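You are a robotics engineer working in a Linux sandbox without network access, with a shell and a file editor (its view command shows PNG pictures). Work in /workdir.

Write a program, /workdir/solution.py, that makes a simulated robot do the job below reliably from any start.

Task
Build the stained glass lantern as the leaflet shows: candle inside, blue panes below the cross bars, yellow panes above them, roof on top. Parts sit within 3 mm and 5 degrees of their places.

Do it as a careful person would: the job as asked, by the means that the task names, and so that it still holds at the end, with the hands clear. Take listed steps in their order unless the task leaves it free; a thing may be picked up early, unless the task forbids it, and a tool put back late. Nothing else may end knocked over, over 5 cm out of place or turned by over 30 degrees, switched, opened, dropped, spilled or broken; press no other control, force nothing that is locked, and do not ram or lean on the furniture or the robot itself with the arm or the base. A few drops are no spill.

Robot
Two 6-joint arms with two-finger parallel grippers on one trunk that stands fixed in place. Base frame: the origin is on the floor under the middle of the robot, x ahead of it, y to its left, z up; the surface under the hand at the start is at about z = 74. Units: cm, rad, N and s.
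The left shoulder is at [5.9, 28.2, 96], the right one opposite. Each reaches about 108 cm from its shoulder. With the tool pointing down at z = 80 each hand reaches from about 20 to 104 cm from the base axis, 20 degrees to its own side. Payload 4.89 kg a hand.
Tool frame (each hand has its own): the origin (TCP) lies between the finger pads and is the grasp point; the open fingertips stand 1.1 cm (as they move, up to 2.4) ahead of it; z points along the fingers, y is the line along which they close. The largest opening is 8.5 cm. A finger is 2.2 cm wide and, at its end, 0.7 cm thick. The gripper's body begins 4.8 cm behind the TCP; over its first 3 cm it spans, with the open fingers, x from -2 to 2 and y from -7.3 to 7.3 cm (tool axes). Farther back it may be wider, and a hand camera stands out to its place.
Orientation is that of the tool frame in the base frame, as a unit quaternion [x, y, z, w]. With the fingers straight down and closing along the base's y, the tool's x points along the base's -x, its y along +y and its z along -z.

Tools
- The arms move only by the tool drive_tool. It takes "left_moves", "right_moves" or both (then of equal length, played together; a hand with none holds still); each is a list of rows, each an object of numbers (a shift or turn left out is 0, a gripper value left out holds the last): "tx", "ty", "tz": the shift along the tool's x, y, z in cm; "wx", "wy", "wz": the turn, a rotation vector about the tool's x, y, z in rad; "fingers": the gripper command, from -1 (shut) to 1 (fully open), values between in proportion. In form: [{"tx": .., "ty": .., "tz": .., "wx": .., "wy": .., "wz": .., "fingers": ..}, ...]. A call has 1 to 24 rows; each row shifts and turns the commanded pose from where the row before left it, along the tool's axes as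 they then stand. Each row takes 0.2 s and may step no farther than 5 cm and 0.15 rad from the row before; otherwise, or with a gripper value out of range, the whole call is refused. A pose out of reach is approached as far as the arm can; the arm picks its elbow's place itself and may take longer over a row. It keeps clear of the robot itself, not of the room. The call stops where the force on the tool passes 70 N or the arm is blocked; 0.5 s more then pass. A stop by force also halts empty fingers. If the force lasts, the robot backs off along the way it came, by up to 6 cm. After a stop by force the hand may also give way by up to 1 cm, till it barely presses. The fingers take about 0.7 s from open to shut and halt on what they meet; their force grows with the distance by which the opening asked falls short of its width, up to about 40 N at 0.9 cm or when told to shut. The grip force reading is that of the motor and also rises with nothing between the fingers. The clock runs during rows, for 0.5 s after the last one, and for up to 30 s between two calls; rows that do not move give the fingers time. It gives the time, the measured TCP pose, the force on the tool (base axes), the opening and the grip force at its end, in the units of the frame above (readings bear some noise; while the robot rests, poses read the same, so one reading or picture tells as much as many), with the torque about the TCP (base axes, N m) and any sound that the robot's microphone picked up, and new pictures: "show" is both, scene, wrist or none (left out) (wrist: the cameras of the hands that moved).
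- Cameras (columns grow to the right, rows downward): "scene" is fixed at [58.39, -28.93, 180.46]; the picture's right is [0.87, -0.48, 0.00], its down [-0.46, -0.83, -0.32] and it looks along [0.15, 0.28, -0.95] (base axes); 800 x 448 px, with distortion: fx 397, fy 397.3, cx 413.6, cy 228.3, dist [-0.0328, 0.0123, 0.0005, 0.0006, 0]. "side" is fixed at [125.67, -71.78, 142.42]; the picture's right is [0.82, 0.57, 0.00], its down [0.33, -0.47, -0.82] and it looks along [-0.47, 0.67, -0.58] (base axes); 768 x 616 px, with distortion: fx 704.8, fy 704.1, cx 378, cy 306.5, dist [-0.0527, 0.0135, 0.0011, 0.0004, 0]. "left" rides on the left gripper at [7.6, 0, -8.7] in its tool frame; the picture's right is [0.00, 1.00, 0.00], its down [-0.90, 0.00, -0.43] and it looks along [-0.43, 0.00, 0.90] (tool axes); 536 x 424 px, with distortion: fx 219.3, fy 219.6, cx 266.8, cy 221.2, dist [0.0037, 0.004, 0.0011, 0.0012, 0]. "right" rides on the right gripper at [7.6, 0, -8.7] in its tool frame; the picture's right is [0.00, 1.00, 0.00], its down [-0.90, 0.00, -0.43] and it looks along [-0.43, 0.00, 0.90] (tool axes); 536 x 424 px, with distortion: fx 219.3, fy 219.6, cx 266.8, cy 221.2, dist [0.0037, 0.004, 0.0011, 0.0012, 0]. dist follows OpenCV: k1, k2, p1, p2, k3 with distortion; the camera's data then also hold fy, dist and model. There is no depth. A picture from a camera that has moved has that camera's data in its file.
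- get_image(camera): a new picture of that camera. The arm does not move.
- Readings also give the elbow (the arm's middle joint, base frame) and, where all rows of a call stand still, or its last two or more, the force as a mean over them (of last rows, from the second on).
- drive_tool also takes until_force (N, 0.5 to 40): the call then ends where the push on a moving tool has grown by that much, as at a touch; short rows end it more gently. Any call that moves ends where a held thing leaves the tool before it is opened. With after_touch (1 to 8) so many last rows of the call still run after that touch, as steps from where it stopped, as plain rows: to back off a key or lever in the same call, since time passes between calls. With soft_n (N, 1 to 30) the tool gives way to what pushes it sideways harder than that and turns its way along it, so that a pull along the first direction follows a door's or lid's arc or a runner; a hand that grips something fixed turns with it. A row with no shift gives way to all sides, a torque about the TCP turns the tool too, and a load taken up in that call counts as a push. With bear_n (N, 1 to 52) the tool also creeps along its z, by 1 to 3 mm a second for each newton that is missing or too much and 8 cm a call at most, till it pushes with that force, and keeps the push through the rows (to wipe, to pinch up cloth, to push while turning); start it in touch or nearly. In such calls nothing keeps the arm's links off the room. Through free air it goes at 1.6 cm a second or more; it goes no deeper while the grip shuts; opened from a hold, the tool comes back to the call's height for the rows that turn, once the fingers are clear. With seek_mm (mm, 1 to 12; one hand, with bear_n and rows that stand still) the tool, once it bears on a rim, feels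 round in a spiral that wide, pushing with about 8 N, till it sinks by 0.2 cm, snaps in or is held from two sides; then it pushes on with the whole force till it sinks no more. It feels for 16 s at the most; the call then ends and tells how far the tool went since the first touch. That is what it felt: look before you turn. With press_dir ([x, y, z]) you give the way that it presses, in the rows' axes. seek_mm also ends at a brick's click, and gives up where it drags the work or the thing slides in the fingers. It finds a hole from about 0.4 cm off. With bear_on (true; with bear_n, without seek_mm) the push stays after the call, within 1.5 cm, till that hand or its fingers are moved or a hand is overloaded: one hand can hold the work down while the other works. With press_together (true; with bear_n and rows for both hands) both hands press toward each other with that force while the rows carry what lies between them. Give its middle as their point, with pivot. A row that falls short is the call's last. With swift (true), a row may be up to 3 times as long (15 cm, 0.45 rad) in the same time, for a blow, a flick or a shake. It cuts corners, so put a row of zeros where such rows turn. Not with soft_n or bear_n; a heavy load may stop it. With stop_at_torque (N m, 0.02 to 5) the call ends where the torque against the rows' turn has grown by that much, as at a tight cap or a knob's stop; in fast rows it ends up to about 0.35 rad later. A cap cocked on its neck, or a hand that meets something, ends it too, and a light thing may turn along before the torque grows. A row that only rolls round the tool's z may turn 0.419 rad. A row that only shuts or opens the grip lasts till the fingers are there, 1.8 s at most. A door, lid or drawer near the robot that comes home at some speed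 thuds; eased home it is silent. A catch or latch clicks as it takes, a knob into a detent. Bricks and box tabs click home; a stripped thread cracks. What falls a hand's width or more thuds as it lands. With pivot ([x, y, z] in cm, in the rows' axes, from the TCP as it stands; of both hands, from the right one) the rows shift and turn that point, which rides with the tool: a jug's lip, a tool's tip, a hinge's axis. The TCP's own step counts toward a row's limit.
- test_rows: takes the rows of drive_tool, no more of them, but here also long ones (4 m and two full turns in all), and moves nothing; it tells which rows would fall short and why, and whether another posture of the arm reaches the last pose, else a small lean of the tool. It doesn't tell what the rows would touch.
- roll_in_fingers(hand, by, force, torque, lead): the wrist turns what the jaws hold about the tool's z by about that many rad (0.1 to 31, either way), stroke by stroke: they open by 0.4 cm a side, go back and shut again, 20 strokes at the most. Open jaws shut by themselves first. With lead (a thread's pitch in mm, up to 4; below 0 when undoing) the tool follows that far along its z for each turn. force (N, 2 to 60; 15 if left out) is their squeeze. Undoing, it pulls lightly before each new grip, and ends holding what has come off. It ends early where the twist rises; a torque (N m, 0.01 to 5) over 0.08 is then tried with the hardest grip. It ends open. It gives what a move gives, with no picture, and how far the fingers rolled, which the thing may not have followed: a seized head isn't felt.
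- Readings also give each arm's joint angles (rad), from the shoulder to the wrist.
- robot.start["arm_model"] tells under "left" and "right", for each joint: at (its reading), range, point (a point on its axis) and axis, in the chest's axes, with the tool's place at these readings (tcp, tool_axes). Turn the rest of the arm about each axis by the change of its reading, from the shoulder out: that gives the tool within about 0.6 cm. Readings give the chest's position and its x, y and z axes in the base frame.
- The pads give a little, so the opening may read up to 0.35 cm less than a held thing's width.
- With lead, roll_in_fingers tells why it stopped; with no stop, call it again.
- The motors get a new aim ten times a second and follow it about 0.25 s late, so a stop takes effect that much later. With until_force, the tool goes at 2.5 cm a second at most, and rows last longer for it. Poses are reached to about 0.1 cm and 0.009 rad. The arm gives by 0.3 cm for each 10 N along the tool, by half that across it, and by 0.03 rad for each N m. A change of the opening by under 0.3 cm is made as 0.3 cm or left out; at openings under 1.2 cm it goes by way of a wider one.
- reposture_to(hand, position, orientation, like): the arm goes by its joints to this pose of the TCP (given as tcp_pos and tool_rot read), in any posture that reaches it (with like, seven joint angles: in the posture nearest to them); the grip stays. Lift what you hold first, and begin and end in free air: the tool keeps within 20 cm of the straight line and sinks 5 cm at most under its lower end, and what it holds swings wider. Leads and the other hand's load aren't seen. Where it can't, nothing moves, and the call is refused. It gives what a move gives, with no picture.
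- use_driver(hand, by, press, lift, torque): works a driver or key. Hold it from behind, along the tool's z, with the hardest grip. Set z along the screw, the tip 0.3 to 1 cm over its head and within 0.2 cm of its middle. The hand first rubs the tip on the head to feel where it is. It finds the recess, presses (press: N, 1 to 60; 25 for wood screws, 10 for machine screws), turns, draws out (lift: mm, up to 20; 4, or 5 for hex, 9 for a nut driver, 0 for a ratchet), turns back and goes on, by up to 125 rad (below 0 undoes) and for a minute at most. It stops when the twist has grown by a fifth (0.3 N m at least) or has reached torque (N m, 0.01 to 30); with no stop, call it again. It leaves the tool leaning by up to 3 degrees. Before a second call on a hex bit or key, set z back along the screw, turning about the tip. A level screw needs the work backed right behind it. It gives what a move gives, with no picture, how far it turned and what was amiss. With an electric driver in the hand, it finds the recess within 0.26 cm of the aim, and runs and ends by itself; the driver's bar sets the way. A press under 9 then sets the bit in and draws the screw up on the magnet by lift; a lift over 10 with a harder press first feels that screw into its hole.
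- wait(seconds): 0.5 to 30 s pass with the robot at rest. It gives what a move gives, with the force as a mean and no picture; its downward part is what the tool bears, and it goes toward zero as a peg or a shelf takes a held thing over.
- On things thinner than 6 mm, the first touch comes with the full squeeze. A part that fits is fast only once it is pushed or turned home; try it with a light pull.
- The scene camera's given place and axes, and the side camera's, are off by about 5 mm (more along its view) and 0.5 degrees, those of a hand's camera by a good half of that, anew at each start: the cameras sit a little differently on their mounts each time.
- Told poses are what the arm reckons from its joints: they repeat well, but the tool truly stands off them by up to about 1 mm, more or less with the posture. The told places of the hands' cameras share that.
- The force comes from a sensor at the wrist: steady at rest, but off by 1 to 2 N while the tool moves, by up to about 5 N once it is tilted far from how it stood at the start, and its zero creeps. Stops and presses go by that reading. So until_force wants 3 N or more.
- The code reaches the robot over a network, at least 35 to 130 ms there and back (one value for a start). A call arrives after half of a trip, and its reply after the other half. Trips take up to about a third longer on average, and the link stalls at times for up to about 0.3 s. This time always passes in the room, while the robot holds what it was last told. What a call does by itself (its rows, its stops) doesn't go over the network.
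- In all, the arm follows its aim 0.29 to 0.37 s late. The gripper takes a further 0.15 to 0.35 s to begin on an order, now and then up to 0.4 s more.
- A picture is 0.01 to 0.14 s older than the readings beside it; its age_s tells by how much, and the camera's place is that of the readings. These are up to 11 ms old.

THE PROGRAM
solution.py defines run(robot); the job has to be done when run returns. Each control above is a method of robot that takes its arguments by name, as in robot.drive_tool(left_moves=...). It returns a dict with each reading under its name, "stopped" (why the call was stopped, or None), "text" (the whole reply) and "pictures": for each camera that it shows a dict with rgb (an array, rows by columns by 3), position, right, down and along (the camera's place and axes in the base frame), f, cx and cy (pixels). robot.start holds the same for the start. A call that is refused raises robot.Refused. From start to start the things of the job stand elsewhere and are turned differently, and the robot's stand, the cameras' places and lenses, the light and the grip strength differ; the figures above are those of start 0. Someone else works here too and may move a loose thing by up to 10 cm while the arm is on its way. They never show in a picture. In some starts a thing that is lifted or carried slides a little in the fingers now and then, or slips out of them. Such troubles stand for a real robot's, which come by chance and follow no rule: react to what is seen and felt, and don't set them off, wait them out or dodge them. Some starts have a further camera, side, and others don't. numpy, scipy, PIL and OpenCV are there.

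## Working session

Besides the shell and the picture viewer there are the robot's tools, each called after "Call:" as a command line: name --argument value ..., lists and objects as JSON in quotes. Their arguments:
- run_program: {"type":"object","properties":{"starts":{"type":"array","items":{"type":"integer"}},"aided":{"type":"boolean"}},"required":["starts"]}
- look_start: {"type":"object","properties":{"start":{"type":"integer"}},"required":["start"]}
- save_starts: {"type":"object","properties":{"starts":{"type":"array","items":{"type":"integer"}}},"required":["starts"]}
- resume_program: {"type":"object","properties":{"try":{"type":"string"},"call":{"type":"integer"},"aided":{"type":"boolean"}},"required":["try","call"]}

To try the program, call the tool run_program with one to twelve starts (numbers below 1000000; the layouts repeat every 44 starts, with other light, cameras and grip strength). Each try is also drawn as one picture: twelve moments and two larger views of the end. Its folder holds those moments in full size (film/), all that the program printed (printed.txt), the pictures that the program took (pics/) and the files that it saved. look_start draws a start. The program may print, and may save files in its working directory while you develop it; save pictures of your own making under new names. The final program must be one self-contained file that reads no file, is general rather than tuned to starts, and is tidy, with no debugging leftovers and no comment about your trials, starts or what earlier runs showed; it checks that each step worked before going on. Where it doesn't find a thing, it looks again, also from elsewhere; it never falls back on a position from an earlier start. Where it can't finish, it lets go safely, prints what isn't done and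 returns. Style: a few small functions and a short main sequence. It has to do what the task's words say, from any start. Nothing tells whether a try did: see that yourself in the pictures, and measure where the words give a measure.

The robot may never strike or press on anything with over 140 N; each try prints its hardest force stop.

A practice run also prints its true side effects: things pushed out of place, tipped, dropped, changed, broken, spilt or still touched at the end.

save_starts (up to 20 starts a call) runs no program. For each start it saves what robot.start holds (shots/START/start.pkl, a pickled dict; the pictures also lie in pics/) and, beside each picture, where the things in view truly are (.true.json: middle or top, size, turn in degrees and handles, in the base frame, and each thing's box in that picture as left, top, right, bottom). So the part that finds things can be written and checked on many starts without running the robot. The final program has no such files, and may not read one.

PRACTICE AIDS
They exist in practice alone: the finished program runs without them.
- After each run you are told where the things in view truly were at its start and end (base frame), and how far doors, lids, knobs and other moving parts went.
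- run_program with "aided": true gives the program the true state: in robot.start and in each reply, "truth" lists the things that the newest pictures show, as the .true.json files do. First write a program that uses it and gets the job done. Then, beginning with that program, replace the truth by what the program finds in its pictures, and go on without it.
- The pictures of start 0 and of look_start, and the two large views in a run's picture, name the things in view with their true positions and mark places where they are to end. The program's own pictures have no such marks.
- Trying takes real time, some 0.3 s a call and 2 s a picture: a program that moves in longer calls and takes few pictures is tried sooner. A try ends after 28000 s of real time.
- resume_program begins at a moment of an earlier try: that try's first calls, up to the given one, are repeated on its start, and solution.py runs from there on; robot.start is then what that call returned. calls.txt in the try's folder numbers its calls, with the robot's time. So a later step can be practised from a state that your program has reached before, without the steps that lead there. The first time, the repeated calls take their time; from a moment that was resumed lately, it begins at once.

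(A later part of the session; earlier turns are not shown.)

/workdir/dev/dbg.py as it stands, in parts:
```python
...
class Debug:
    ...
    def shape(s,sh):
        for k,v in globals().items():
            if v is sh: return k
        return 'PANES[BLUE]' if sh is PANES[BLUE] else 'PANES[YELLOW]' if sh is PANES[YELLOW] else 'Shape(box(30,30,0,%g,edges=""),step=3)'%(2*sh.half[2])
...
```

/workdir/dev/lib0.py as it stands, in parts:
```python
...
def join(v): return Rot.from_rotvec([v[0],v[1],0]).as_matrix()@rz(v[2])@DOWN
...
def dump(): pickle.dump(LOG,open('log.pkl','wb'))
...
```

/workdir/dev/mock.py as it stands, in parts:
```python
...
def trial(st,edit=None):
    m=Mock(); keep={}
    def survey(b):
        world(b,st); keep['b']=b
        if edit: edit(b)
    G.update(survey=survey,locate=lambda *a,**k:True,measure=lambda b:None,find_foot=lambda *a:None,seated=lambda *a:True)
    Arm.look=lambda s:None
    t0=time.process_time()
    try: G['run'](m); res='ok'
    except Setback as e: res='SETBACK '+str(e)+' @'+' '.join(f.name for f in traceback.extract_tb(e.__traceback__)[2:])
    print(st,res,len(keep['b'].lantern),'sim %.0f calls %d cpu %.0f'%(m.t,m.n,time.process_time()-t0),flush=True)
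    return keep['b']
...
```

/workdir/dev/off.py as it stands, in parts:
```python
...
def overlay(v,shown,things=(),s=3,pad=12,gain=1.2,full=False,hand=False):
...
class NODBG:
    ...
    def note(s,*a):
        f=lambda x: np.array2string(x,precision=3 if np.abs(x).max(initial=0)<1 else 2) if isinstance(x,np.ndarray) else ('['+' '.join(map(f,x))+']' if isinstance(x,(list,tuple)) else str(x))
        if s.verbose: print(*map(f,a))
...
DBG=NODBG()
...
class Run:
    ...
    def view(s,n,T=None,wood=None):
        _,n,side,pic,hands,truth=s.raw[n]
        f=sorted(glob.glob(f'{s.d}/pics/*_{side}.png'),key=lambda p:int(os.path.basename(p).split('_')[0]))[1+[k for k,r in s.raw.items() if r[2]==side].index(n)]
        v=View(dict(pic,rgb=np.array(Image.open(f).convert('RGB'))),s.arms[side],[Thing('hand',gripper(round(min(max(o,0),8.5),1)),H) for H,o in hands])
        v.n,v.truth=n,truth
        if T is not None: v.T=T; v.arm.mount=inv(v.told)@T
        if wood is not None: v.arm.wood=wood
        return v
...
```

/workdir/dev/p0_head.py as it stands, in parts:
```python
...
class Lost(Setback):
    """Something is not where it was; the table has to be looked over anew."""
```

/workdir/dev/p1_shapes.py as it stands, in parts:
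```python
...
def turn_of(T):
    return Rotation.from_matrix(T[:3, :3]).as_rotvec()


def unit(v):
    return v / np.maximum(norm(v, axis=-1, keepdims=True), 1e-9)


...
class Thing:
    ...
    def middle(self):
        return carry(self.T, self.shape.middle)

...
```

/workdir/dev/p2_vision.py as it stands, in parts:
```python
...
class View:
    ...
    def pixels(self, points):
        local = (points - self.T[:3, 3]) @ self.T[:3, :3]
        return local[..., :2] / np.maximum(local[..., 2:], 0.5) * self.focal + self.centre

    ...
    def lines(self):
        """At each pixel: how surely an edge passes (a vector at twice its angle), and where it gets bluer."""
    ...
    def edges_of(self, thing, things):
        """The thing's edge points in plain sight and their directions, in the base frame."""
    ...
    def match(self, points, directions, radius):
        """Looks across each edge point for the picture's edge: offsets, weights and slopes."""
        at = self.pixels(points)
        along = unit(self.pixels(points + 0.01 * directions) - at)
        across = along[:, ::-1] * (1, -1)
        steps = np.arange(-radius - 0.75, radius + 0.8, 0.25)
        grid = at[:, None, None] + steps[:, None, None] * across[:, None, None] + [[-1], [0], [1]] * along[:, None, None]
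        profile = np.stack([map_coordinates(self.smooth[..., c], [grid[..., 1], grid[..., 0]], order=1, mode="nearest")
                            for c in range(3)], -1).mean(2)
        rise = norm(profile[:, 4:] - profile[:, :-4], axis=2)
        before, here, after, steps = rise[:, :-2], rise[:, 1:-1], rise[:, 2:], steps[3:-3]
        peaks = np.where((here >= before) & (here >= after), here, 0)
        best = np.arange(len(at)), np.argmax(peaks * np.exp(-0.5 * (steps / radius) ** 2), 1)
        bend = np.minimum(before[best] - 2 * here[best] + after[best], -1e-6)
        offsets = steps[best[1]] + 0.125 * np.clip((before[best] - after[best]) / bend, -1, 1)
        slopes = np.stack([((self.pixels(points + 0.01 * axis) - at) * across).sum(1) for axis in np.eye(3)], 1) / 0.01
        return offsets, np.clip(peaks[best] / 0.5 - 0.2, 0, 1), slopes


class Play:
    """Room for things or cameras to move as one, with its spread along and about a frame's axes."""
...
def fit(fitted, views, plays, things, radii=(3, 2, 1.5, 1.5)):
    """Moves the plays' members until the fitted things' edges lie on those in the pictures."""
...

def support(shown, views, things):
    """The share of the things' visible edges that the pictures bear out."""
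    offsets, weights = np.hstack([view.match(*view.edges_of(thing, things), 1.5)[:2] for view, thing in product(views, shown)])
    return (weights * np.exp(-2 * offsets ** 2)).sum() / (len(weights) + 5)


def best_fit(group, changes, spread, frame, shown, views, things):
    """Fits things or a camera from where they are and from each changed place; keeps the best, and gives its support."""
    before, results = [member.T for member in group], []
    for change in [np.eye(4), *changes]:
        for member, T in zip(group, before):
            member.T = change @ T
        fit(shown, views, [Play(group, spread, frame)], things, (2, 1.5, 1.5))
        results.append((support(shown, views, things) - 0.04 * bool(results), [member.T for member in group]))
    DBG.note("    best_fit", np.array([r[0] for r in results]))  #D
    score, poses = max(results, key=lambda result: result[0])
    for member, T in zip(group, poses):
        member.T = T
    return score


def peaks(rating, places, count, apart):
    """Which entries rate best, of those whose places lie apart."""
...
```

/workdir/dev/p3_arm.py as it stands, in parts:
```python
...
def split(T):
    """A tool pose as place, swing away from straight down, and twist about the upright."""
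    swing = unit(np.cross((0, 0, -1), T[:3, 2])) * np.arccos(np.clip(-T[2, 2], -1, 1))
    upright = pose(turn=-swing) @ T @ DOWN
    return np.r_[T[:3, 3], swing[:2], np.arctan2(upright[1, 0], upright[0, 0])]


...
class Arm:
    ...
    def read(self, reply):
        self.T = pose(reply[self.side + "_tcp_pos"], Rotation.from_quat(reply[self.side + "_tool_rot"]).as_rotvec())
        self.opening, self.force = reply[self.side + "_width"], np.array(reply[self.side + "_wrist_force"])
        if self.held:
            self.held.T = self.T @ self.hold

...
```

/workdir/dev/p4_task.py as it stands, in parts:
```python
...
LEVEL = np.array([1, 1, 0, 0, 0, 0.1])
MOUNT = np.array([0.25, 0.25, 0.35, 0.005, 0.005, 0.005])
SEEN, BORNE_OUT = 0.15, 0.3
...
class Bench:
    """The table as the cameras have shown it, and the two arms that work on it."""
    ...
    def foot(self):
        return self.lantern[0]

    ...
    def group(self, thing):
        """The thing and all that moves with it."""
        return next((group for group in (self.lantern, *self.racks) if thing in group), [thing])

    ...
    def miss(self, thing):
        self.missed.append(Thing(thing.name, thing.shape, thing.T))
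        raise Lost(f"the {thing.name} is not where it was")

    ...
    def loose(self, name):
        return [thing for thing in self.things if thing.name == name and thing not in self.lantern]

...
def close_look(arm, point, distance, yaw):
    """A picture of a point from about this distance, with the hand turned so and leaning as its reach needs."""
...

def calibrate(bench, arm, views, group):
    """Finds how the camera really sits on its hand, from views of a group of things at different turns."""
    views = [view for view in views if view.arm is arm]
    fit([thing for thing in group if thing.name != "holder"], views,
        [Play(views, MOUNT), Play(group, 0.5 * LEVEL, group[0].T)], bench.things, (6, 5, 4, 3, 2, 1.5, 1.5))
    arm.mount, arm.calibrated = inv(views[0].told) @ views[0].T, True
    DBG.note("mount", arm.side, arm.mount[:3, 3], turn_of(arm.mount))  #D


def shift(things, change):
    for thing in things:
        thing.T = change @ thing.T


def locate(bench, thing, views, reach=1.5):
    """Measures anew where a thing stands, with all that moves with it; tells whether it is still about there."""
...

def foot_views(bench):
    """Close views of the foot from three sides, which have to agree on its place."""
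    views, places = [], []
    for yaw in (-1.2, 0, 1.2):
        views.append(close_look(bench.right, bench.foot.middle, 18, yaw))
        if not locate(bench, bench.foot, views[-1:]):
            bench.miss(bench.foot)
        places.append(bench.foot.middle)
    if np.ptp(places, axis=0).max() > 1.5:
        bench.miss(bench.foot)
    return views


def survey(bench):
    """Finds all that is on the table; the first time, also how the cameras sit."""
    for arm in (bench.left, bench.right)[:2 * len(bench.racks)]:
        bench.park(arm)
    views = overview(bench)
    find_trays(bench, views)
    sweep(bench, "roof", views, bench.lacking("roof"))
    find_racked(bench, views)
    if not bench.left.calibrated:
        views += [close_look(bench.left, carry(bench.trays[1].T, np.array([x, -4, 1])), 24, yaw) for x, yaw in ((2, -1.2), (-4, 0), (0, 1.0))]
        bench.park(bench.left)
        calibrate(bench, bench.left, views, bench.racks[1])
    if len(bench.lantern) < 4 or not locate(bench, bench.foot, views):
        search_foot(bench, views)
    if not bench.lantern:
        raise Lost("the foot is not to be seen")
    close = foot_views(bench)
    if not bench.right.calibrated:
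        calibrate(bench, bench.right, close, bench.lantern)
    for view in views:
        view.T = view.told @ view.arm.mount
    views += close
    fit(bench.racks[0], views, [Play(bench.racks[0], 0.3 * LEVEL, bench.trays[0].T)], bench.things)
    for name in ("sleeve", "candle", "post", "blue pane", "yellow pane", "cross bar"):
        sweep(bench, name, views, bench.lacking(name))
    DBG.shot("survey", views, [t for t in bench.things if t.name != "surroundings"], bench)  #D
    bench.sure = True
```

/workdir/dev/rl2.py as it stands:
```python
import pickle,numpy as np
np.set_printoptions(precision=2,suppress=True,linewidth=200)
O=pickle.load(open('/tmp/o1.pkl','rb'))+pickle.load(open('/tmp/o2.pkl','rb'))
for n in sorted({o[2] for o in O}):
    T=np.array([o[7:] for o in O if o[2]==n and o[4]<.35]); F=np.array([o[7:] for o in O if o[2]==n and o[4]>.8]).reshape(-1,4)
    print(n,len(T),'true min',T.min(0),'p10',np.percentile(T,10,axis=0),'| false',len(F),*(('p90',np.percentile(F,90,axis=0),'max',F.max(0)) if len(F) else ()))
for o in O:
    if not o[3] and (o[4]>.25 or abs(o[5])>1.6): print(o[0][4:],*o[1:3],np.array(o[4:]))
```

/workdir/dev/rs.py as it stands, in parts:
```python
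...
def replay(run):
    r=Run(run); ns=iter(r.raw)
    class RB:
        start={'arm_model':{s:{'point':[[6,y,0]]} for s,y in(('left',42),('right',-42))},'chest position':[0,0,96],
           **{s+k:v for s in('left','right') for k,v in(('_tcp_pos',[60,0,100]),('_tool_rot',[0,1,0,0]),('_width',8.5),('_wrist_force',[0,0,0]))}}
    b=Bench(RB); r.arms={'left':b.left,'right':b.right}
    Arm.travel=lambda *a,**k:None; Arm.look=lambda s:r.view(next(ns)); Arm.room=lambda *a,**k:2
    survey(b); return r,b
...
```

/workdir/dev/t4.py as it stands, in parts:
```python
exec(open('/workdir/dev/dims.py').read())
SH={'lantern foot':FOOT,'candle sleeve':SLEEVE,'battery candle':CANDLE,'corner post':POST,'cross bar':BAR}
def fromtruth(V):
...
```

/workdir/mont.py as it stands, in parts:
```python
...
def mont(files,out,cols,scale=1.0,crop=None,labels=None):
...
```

View /tmp/a.png

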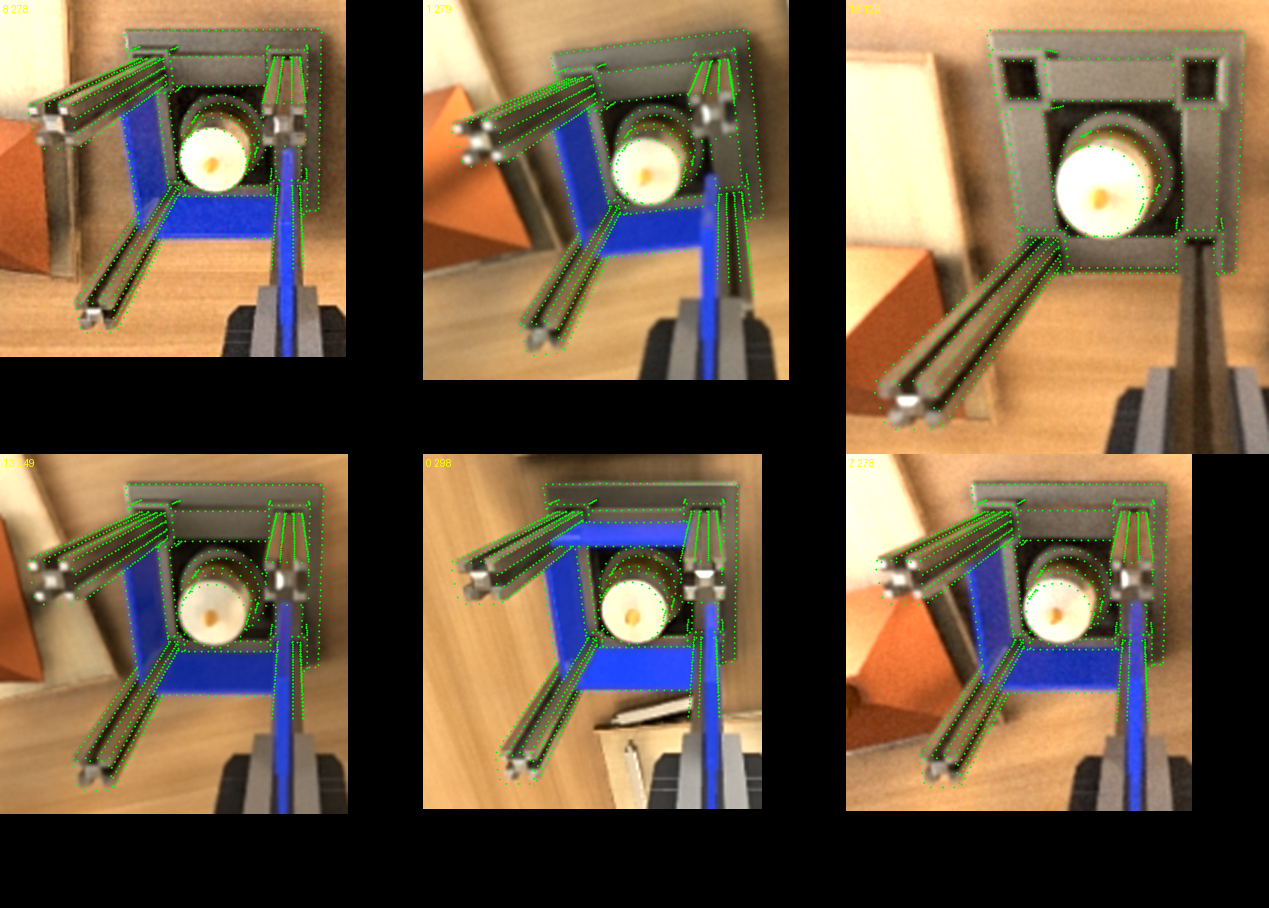

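```bash
cd /workdir/dev; cat > ed.py <<'E'
def sub(f,pairs):
    s=open(f).read()
    for a,b in pairs:
        assert s.count(a)==1,(f,a,s.count(a))
        s=s.replace(a,b)
    open(f,'w').write(s)
def cut(f,a,b,new):
    s=open(f).read(); i=s.index(a); j=s.index(b,i) if b else len(s)
    open(f,'w').write(s[:i]+new+s[j:])
E
python - <<'E'
from ed import *
f='p2_vision.py'
cut(f,'def support','def best_fit','''def support(shown, views, things):
    """The share of the things' visible edges that the pictures bear out."""
    shares = np.hstack([view.bears_out(*view.edges_of(thing, things)) for view, thing in product(views, shown)])
    return shares.sum() / (len(shares) + 5)


''')
sub(f,[('''np.clip(peaks[best] / 0.5 - 0.2, 0, 1), slopes
''','''np.clip(crests[best] / 0.5 - 0.2, 0, 1), slopes

    def bears_out(self, points, directions):
        """How well the picture shows an edge at each point, and one that runs in that direction."""
        offsets, weights, _ = self.match(points, directions, 1.5)
        at = self.pixels(points)
        u, v = unit(self.pixels(points + 0.01 * directions) - at).T
        cosine, sine = (map_coordinates(self.lines[..., k], at.T[::-1], order=1) for k in (0, 1))
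        return (weights * np.exp(-2 * offsets ** 2) + cosine * (v * v - u * u) - sine * 2 * u * v) / 2
'''),("peaks = np.where((here","crests = np.where((here"),("np.argmax(peaks * np.exp","np.argmax(crests * np.exp")])
f='p4_task.py'
cut(f,'def calibrate','def shift','''def calibrate(bench, arm, views, group):
    """Finds how the camera really sits on its hand, from views of a group of things at different turns."""
    views = [view for view in views if view.arm is arm]
    fit(group, views, [Play(views, MOUNT), Play(group, 0.5 * LEVEL, group[0].T)], bench.things, (6, 5, 4, 3, 2, 1.5, 1.5))
    scores = [support(group, [view], bench.things) for view in views[-3:]]
    DBG.note("mount", arm.side, (inv(views[0].told) @ views[0].T)[:3, 3], turn_of(inv(views[0].told) @ views[0].T), np.array(scores))  #D
    if min(scores) < BORNE_OUT:
        raise Lost(f"the {arm.side} camera's views do not agree")
    arm.mount, arm.calibrated = inv(views[0].told) @ views[0].T, True


''')
cut(f,'def foot_views','def survey','''def foot_views(bench):
    """Close views of the foot from three sides, which have to agree on its place."""
    views = []
    for yaw in (-1.2, 0, 1.2):
        views.append(close_look(bench.right, bench.foot.middle, 18, yaw))
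        locate(bench, bench.foot, views[-1:])
    if not bench.right.calibrated:
        calibrate(bench, bench.right, views, bench.lantern)
    if not locate(bench, bench.foot, views, 0.6):
        bench.miss(bench.foot)
    return views


''')
sub(f,[('''    close = foot_views(bench)
    if not bench.right.calibrated:
        calibrate(bench, bench.right, close, bench.lantern)
''','''    close = foot_views(bench)
''')])
E
cat rm.py; sed -i 's/ or tr\[.tilt.\]>5: continue/ or tr["tilt"]>5:\n            if "pane" in t.name and tr: print(run,s[1],"fallen?",tr["tilt"],locate(b,t,V),np.array(stats(b,t,V)))\n            continue/' rl.py
(python rl.py /tmp/o1.pkl 010_start0 010_start1 010_start2 010_start3 010_start5 &  python rl.py /tmp/o2.pkl 010_start7 010_start8 010_start12 010_start13 010_start15; wait) 2>&1 | tail -20; python rl2.py | head -20
sed -i 's/Arm.room=lambda \*a,\*\*k:2/Arm.room=lambda *a,**k:2; b.park=lambda a:0/' rs.py; python rs.py 008_start5
```

```text
"""replay measure on recorded views"""
import off; from off import *
class RB:
    start={'arm_model':{s:{'point':[[6,y,0]]} for s,y in(('left',42),('right',-42))},'chest position':[0,0,96],
       **{s+k:v for s in('left','right') for k,v in(('_tcp_pos',[60,0,100]),('_tool_rot',[0,1,0,0]),('_width',8.5),('_wrist_force',[0,0,0]))}}
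def err(t):
    c=[np.array(x['centre']) for x in TR or [] if x['name'].split()[-1]==t.name.split()[-1]]
    e=min((t.middle-x for x in c),key=norm,default=None)
    return e if e is not None and norm(e)<2 else ''
NODBG.error=staticmethod(err)
def setup(r,k):
    global TR
    tag,V,things,shown,lan=r.shot(k); b=Bench(RB); b.things+=things; b.lantern=sorted(lan,key=lambda t:t.name!='foot'); TR=V[0].truth
    part=[t for t in shown if t not in lan][-1]
    sv={v[0]:v for v in r.shots[[s[2] for s in r.shots].index('survey')][3]}
    for v in V:
        n=[n for n in sv if r.raw[n][2]==v.arm.side][0]; m=inv(r.view(n).told)@sv[n][1]; v.arm.mount=m; v.T=v.told@m
    b.right.look=lambda:V[0]; b.left.look=lambda:V[1]; b.right.T=V[0].hands[0].T; b.right.width=r.raw[V[0].n][4][0][1]; b.right.held=part
    pre=[s for s in r.shots[:k] if s[2].startswith('before')][-1:]
    if pre:
        for t,x in zip(things,pre[0][4]): t.T=x[2]
    else:
        prev=[s for s in r.shots[:k] if s[2]=='locate '+part.name][-1]; shift(lan,[x[2] for x in prev[4] if x[0]=='foot'][0]@inv(b.foot.T))
        e=err(part); f=err(b.foot); m=part.middle-(e-f if len(e) and len(f) else 0); part.T=flat(*m,split(part.T@DOWN)[5])@pose(-part.shape.middle)
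    return b,V,part
def replay(r,k):
    b,V,part=setup(r,k)
    try: measure(b)
    except Setback as e: print('SETBACK',e)
    return b,V,part
if __name__=='__main__':
    note=DBG.note; DBG.note=lambda *a: note(*a) if not a[0].startswith('  locate') else None
    for run in sys.argv[1:]:
        r=Run(run.replace('_','_start')); print('==',run)
        for k,s in enumerate(r.shots):
            if s[2].startswith('measure'): replay(r,k)
010_start2 180 fallen? 0 True [0.615 0.631 0.344 0.651]
010_start5 159 fallen? 0 True [0.593 0.518 0.226 0.734]
010_start5 173 fallen? 0 True [0.723 0.742 0.426 0.767]
010_start7 182 fallen? 0 True [0.511 0.555 0.171 0.7  ]
010_start7 195 fallen? 0 True [0.703 0.69  0.399 0.726]
010_start8 203 fallen? 0 True [0.647 0.63  0.324 0.704]
010_start8 373 fallen? 71 False [0.176 0.165 0.162 0.135]
010_start8 375 fallen? 71 False [0.232 0.211 0.205 0.238]
010_start8 377 fallen? 71 False [0.241 0.235 0.146 0.115]
010_start12 176 fallen? 0 True [0.675 0.698 0.372 0.693]
010_start12 190 fallen? 0 True [0.771 0.714 0.475 0.766]
010_start12 267 fallen? 76 False [0.225 0.198 0.206 0.241]
010_start12 269 fallen? 76 False [0.25  0.229 0.191 0.256]
010_start12 307 fallen? 76 False [0.239 0.201 0.196 0.188]
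010_start12 309 fallen? 76 True [0.399 0.396 0.362 0.317]
010_start12 314 fallen? 76 True [0.319 0.292 0.274 0.179]
010_start12 316 fallen? 76 False [0.235 0.21  0.192 0.338]
010_start13 174 fallen? 0 True [0.638 0.653 0.431 0.629]
010_start15 262 fallen? 0 True [0.626 0.617 0.37  0.648]
010_start15 277 fallen? 0 True [0.668 0.658 0.494 0.741]
blue pane 47 true min [0.46 0.41 0.19 0.59] p10 [0.52 0.55 0.27 0.65] | false 45 p90 [0.56 0.56 0.32 0.45] max [0.64 0.63 0.49 0.66]
candle 10 true min [0.49 0.44 0.37 0.37] p10 [0.52 0.44 0.42 0.45] | false 10 p90 [0.2  0.16 0.17 0.1 ] max [0.21 0.17 0.18 0.11]
cross bar 2 true min [0.56 0.43 0.46 0.46] p10 [0.56 0.43 0.46 0.46] | false 2 p90 [0.41 0.33 0.31 0.38] max [0.42 0.35 0.33 0.4 ]
foot 62 true min [0.46 0.4  0.31 0.25] p10 [0.5  0.43 0.37 0.28] | false 61 p90 [0.2  0.16 0.12 0.14] max [0.25 0.21 0.15 0.24]
foot+ 109 true min [0.34 0.27 0.16 0.  ] p10 [0.42 0.33 0.21 0.11] | false 109 p90 [0.18 0.13 0.07 0.08] max [0.26 0.23 0.1  0.2 ]
post 44 true min [0.22 0.19 0.05 0.12] p10 [0.51 0.45 0.42 0.29] | false 44 p90 [0.4  0.33 0.32 0.23] max [0.56 0.47 0.47 0.38]
sleeve 10 true min [0.59 0.52 0.41 0.55] p10 [0.61 0.53 0.44 0.55] | false 10 p90 [0.21 0.16 0.09 0.08] max [0.22 0.17 0.09 0.31]
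start3 134 post [0.85 0.96 0.   0.26 0.23 0.   0.18]
start3 138 post [ 0.35 14.31  0.    0.28  0.24  0.08  0.16]
start15 237 post [ 0.29 12.49  1.    0.56  0.45  0.48  0.31]
start15 240 post [0.16 3.97 1.   0.51 0.47 0.41 0.29]
tray 0.18 0.52 [ 78.8 -29.2]
tray 0.22 0.5 [77.2 17.6]
sweep roof [0.39  0.053 0.039] [[ 82.42 -23.41  77.75]]
slots [[0.182 0.224 0.215 0.207]]
    best_fit [0.388 0.348]
slots [[0.    0.    0.    0.    0.432 0.532 0.338 0.4  ]
 [0.51  0.458 0.384 0.422 0.    0.    0.    0.   ]]
    best_fit [0.34  0.404]
mount left [-0.045  0.191 -0.032] [-0.002 -0.005 -0.003] [0.551 0.547 0.538]
sweep foot [0.303 0.108 0.057] [[80.08 -5.82 75.6 ]]
    best_fit [0.222 0.25  0.211 0.185 0.128]
  locate foot s 0.25 0.29 at [79.89 -5.77 75.6 ] moved [-0.174  0.095 -0.   ] -0.008 None
    best_fit [0.276 0.214 0.188 0.231 0.156]
  locate foot s 0.28 0.28 at [79.98 -5.69 75.6 ] moved [0.104 0.056 0.   ] 0.005 None
    best_fit [0.26  0.227 0.166 0.211 0.161]
  locate foot s 0.26 0.26 at [80.01 -5.7  75.6 ] moved [ 0.033 -0.018 -0.   ] -0.009 None
mount right [ 0.07   0.088 -0.418] [0.003 0.001 0.   ] [0.569 0.571 0.567]
    best_fit [0.573 0.533 0.375 0.234 0.256]
  locate foot s 0.57 0.57 at [79.99 -5.59 75.6 ] moved [-0.  0.  0.] -0.000 None
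sweep sleeve [0.563 0.157] [[ 71.03 -19.19  76.  ]]
sweep candle [0.289 0.074 0.067] [[ 71.4 -26.2  77.8]]
sweep post [] []
sweep blue pane [] []
sweep yellow pane [] []
sweep cross bar [0.407 0.374 0.367 0.362 0.218 0.211] [[74.32  8.   75.1 ] [69.15  7.99 75.1 ] [79.58  7.4  75.1 ] [84.81  8.03 75.1 ]]
008_start5 {'foot': 0.09, 'sleeve': 0.12, 'candle': 0.14, 'post': 0.17, 'pane': 0.09, 'bar': 0.7} 37
```

```bash
cd /workdir/dev; cat > rs.py <<'E'
"""replay the survey on recorded views"""
import off; from off import *
class RB:
    start={'arm_model':{s:{'point':[[6,y,0]]} for s,y in(('left',42),('right',-42))},'chest position':[0,0,96],
       **{s+k:v for s in('left','right') for k,v in(('_tcp_pos',[60,0,100]),('_tool_rot',[0,1,0,0]),('_width',8.5),('_wrist_force',[0,0,0]))}}
def replay(run):
    r=Run(run); ns=iter(r.raw)
    b=Bench(RB); r.arms={'left':b.left,'right':b.right}
    Arm.travel=lambda *a,**k:None; Arm.look=lambda s:r.view(next(ns)); Arm.room=lambda *a,**k:2; b.park=lambda a:0
    try: survey(b)
    except Setback as e: print(run,'SETBACK',e)
    return r,b
NAMES={'lantern foot':'foot','candle sleeve':'sleeve','battery candle':'candle','corner post':'post','lantern pane':'pane','cross bar':'bar'}
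def errors(truth,b):
    out={}
    for t in truth:
        k=NAMES.get(t['name'])
        if k: out.setdefault(k,[]).append(min([norm(x.middle[:2]-t['centre'][:2]) for x in b.things if x.name.endswith(k)],default=99))
    return ' '.join('%s %.2f'%(k,max(v)) for k,v in out.items())
if __name__=='__main__':
  DBG.verbose=len(sys.argv)==2; note=DBG.note
  for run in sys.argv[1:]:
    L=[]
    def n2(*a):
        note(*a)
        if a[0]=='slots': L.append('%.2f'%a[1].max(0).min())
        if a[0]=='mount': L.append('m%.2f'%a[-1].min())
    DBG.note=n2; c=time.process_time()
    r,b=replay(run)
    print(run,errors(r.truth,b),len(b.things),*L,'cpu %.0f'%(time.process_time()-c),flush=True)
    if b.sure: pickle.dump([(t.name,t.T,t.shape.half) for t in b.things],open(f'/tmp/w{run.split("start")[1]}.pkl','wb'))
E
(python rs.py 008_start{0,1,2,3,4,5} 010_start{12,13,0} >/tmp/o1.txt &  python rs.py 008_start{6,7,8,9,10,11} 010_start{15,2,5} >/tmp/o2.txt; wait) 2>&1 | tail -20; cat /tmp/o1.txt /tmp/o2.txt; grep -h "sweep\|SETBACK" /workdir/runs/010_start{3,8,12,15}/out.txt | cut -c1-150 | grep -v "^3[0-9] \|^2[0-9] " | head -30
```

```text
008_start0 foot 0.17 sleeve 0.27 candle 0.26 post 0.39 pane 0.05 bar 0.18 37 0.20 0.42 m0.58 m0.59 cpu 11
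008_start1 foot 0.07 sleeve 0.08 candle 0.15 post 0.16 pane 0.15 bar 0.07 37 0.19 0.39 m0.55 m0.55 cpu 10
008_start2 foot 0.08 sleeve 0.07 candle 0.08 post 0.11 pane 0.07 bar 1.38 37 0.17 0.51 m0.53 m0.58 cpu 10
008_start3 foot 0.15 sleeve 0.07 candle 0.11 post 0.49 pane 0.10 bar 1.11 37 0.18 0.13 m0.51 m0.57 cpu 11
008_start4 foot 0.07 sleeve 0.12 candle 0.10 post 0.10 pane 0.05 bar 0.05 37 0.22 0.39 m0.56 m0.57 cpu 10
008_start5 foot 0.09 sleeve 0.12 candle 0.14 post 0.17 pane 0.09 bar 0.70 37 0.18 0.34 m0.54 m0.57 cpu 11
010_start12 foot 0.10 sleeve 0.21 candle 0.22 post 0.45 pane 0.11 bar 0.11 37 0.20 0.34 m0.55 m0.59 cpu 12
010_start13 foot 0.10 sleeve 0.13 candle 0.13 post 0.24 pane 0.08 bar 0.98 37 0.17 0.36 m0.55 m0.58 cpu 11
010_start0 foot 0.16 sleeve 0.23 candle 0.23 post 0.10 pane 0.06 bar 0.11 37 0.18 0.44 m0.59 m0.60 cpu 11
008_start6 foot 0.07 sleeve 0.11 candle 0.17 post 0.13 pane 0.07 bar 0.30 37 0.19 0.41 m0.52 m0.59 cpu 10
008_start7 foot 0.11 sleeve 0.14 candle 0.17 post 0.14 pane 0.06 bar 0.14 37 0.21 0.29 m0.53 m0.57 cpu 11
008_start8 foot 0.04 sleeve 0.04 candle 0.06 post 0.11 pane 0.10 bar 0.11 37 0.23 0.30 m0.58 m0.58 cpu 10
008_start9 foot 0.07 sleeve 0.21 candle 0.20 post 0.05 pane 0.19 bar 0.76 37 0.19 0.28 m0.56 m0.59 cpu 11
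008_start10 foot 0.15 sleeve 0.19 candle 0.22 post 0.18 pane 0.10 bar 0.17 37 0.18 0.40 m0.57 m0.62 cpu 11
008_start11 foot 0.13 sleeve 0.07 candle 0.14 post 0.10 pane 0.06 bar 0.92 37 0.21 0.36 m0.60 m0.60 cpu 10
010_start15 SETBACK the left camera's views do not agree
010_start15 foot 99.00 sleeve 99.00 candle 99.00 post 0.32 pane 0.28 bar 99.00 30 0.20 0.26 m0.23 cpu 5
010_start2 foot 0.09 sleeve 0.05 candle 0.08 post 0.11 pane 0.08 bar 1.41 37 0.17 0.48 m0.52 m0.58 cpu 11
010_start5 foot 0.08 sleeve 0.11 candle 0.12 post 0.18 pane 0.12 bar 0.67 37 0.18 0.33 m0.53 m0.55 cpu 11
107 173s c17 SETBACK the post slipped out of the right hand
130 200s c21 sweep post [0.342 0.342 0.325] [[ 74.88 -24.13  75.3 ]]
178 289s c29 SETBACK no hand can take a post
178 289s c29 SETBACK no hand can take a post
178 289s c29 SETBACK no hand can take a post
178 289s c29 SETBACK no hand can take a post
178 289s c29 SETBACK no hand can take a post
317 566s c43 SETBACK the foot is not where it was
346 608s c46 sweep foot [0.127 0.044 0.032] []
511 890s c64 SETBACK the cross bar does not go in
512 894s c66 SETBACK there is no room to put the cross bar down
512 894s c69 SETBACK there is no room to put the cross bar down
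512 894s c71 SETBACK there is no room to put the cross bar down
512 894s c73 SETBACK there is no room to put the cross bar down
309 596s c45 SETBACK the right hand cannot take the blue pane
316 607s c46 SETBACK the left hand cannot take the blue pane
317 610s c46 SETBACK no hand can take a blue pane
317 610s c47 SETBACK no hand can take a blue pane
317 610s c47 SETBACK no hand can take a blue pane
186 299s c21 SETBACK the post does not go in
334 601s c56 SETBACK no hand can take a blue pane
334 601s c61 SETBACK no hand can take a blue pane
334 601s c67 SETBACK no hand can take a blue pane
334 601s c72 SETBACK no hand can take a blue pane
334 601s c78 SETBACK no hand can take a blue pane
```

```bash
cd /workdir/dev; python rs.py 010_start15 | head -12; python rs.py 008_start3 | head -9;  cat > /tmp/l.py <<'E'
import sys; sys.path.append('/workdir/dev')
from rs import *
DBG.verbose=False
ims=[]
for run,ks in (('010_start15',(3,9,10)),('008_start2',(2,9,10))):
    V=[]; cal=off.calibrate
    def c2(b,a,v,g):
        V[:]=v; cal(b,a,v,g)
    off.calibrate=lambda b,a,v,g:(c2 if a is b.left else cal)(b,a,v,g)
    r,b=replay(run); off.calibrate=cal
    for k in ks: ims.append(overlay(V[k],b.racks[1]+b.loose('cross bar'),b.things,s=2.6))
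    print([ (t['centre'],t['yaw']) for t in r.truth if 'bar' in t['name']],[t.middle for t in b.loose('cross bar')])
mont(ims,'/tmp/a.png',3,.8)
E
python /tmp/l.py
```

```text
tray 0.17 0.53 [ 86.8 -34. ]
tray 0.14 0.27 [86.8 12.8]
sweep roof [0.395 0.055 0.042] [[ 90.72 -27.25  77.75]]
slots [[0.2   0.219 0.236 0.211]]
    best_fit [0.332 0.366]
slots [[0.    0.    0.    0.    0.355 0.297 0.312 0.307]
 [0.281 0.265 0.355 0.317 0.    0.    0.    0.   ]]
    best_fit [0.367 0.28 ]
mount left [ 0.001 -0.262 -0.952] [ 0.002 -0.005  0.   ] [0.229 0.562 0.495]
010_start15 SETBACK the left camera's views do not agree
010_start15 foot 99.00 sleeve 99.00 candle 99.00 post 0.32 pane 0.28 bar 99.00 30 0.20 0.26 m0.23 cpu 5
tray 0.19 0.54 [ 77.2 -38. ]
tray 0.22 0.48 [77.6  8.4]
sweep roof [0.486 0.03 ] [[ 80.96 -31.06  77.75]]
slots [[0.184 0.202 0.183 0.22 ]]
    best_fit [0.46  0.421]
slots [[0.    0.    0.    0.    0.327 0.235 0.289 0.266]
 [0.234 0.127 0.274 0.284 0.    0.    0.    0.   ]]
    best_fit [0.231 0.297]
mount left [-0.106  0.087 -0.697] [ 0.005 -0.     0.002] [0.553 0.585 0.514]
010_start15 SETBACK the left camera's views do not agree
[([89.6, -2.8, 74.5], 174.0), ([89.6, 3.1, 75.1], -90.0), ([84.4, 3.1, 75.1], -90.0)] []
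[([84.8, -1.9, 75.1], -90.0), ([75.3, -10.5, 74.5], -67.0), ([74.4, -1.9, 75.1], -90.0)] [array([74.391, -2.338, 75.1  ]), array([74.644, -9.283, 74.5  ]), array([71.778,  1.847, 75.1  ]), array([84.785, -2.478, 75.1  ])]
```

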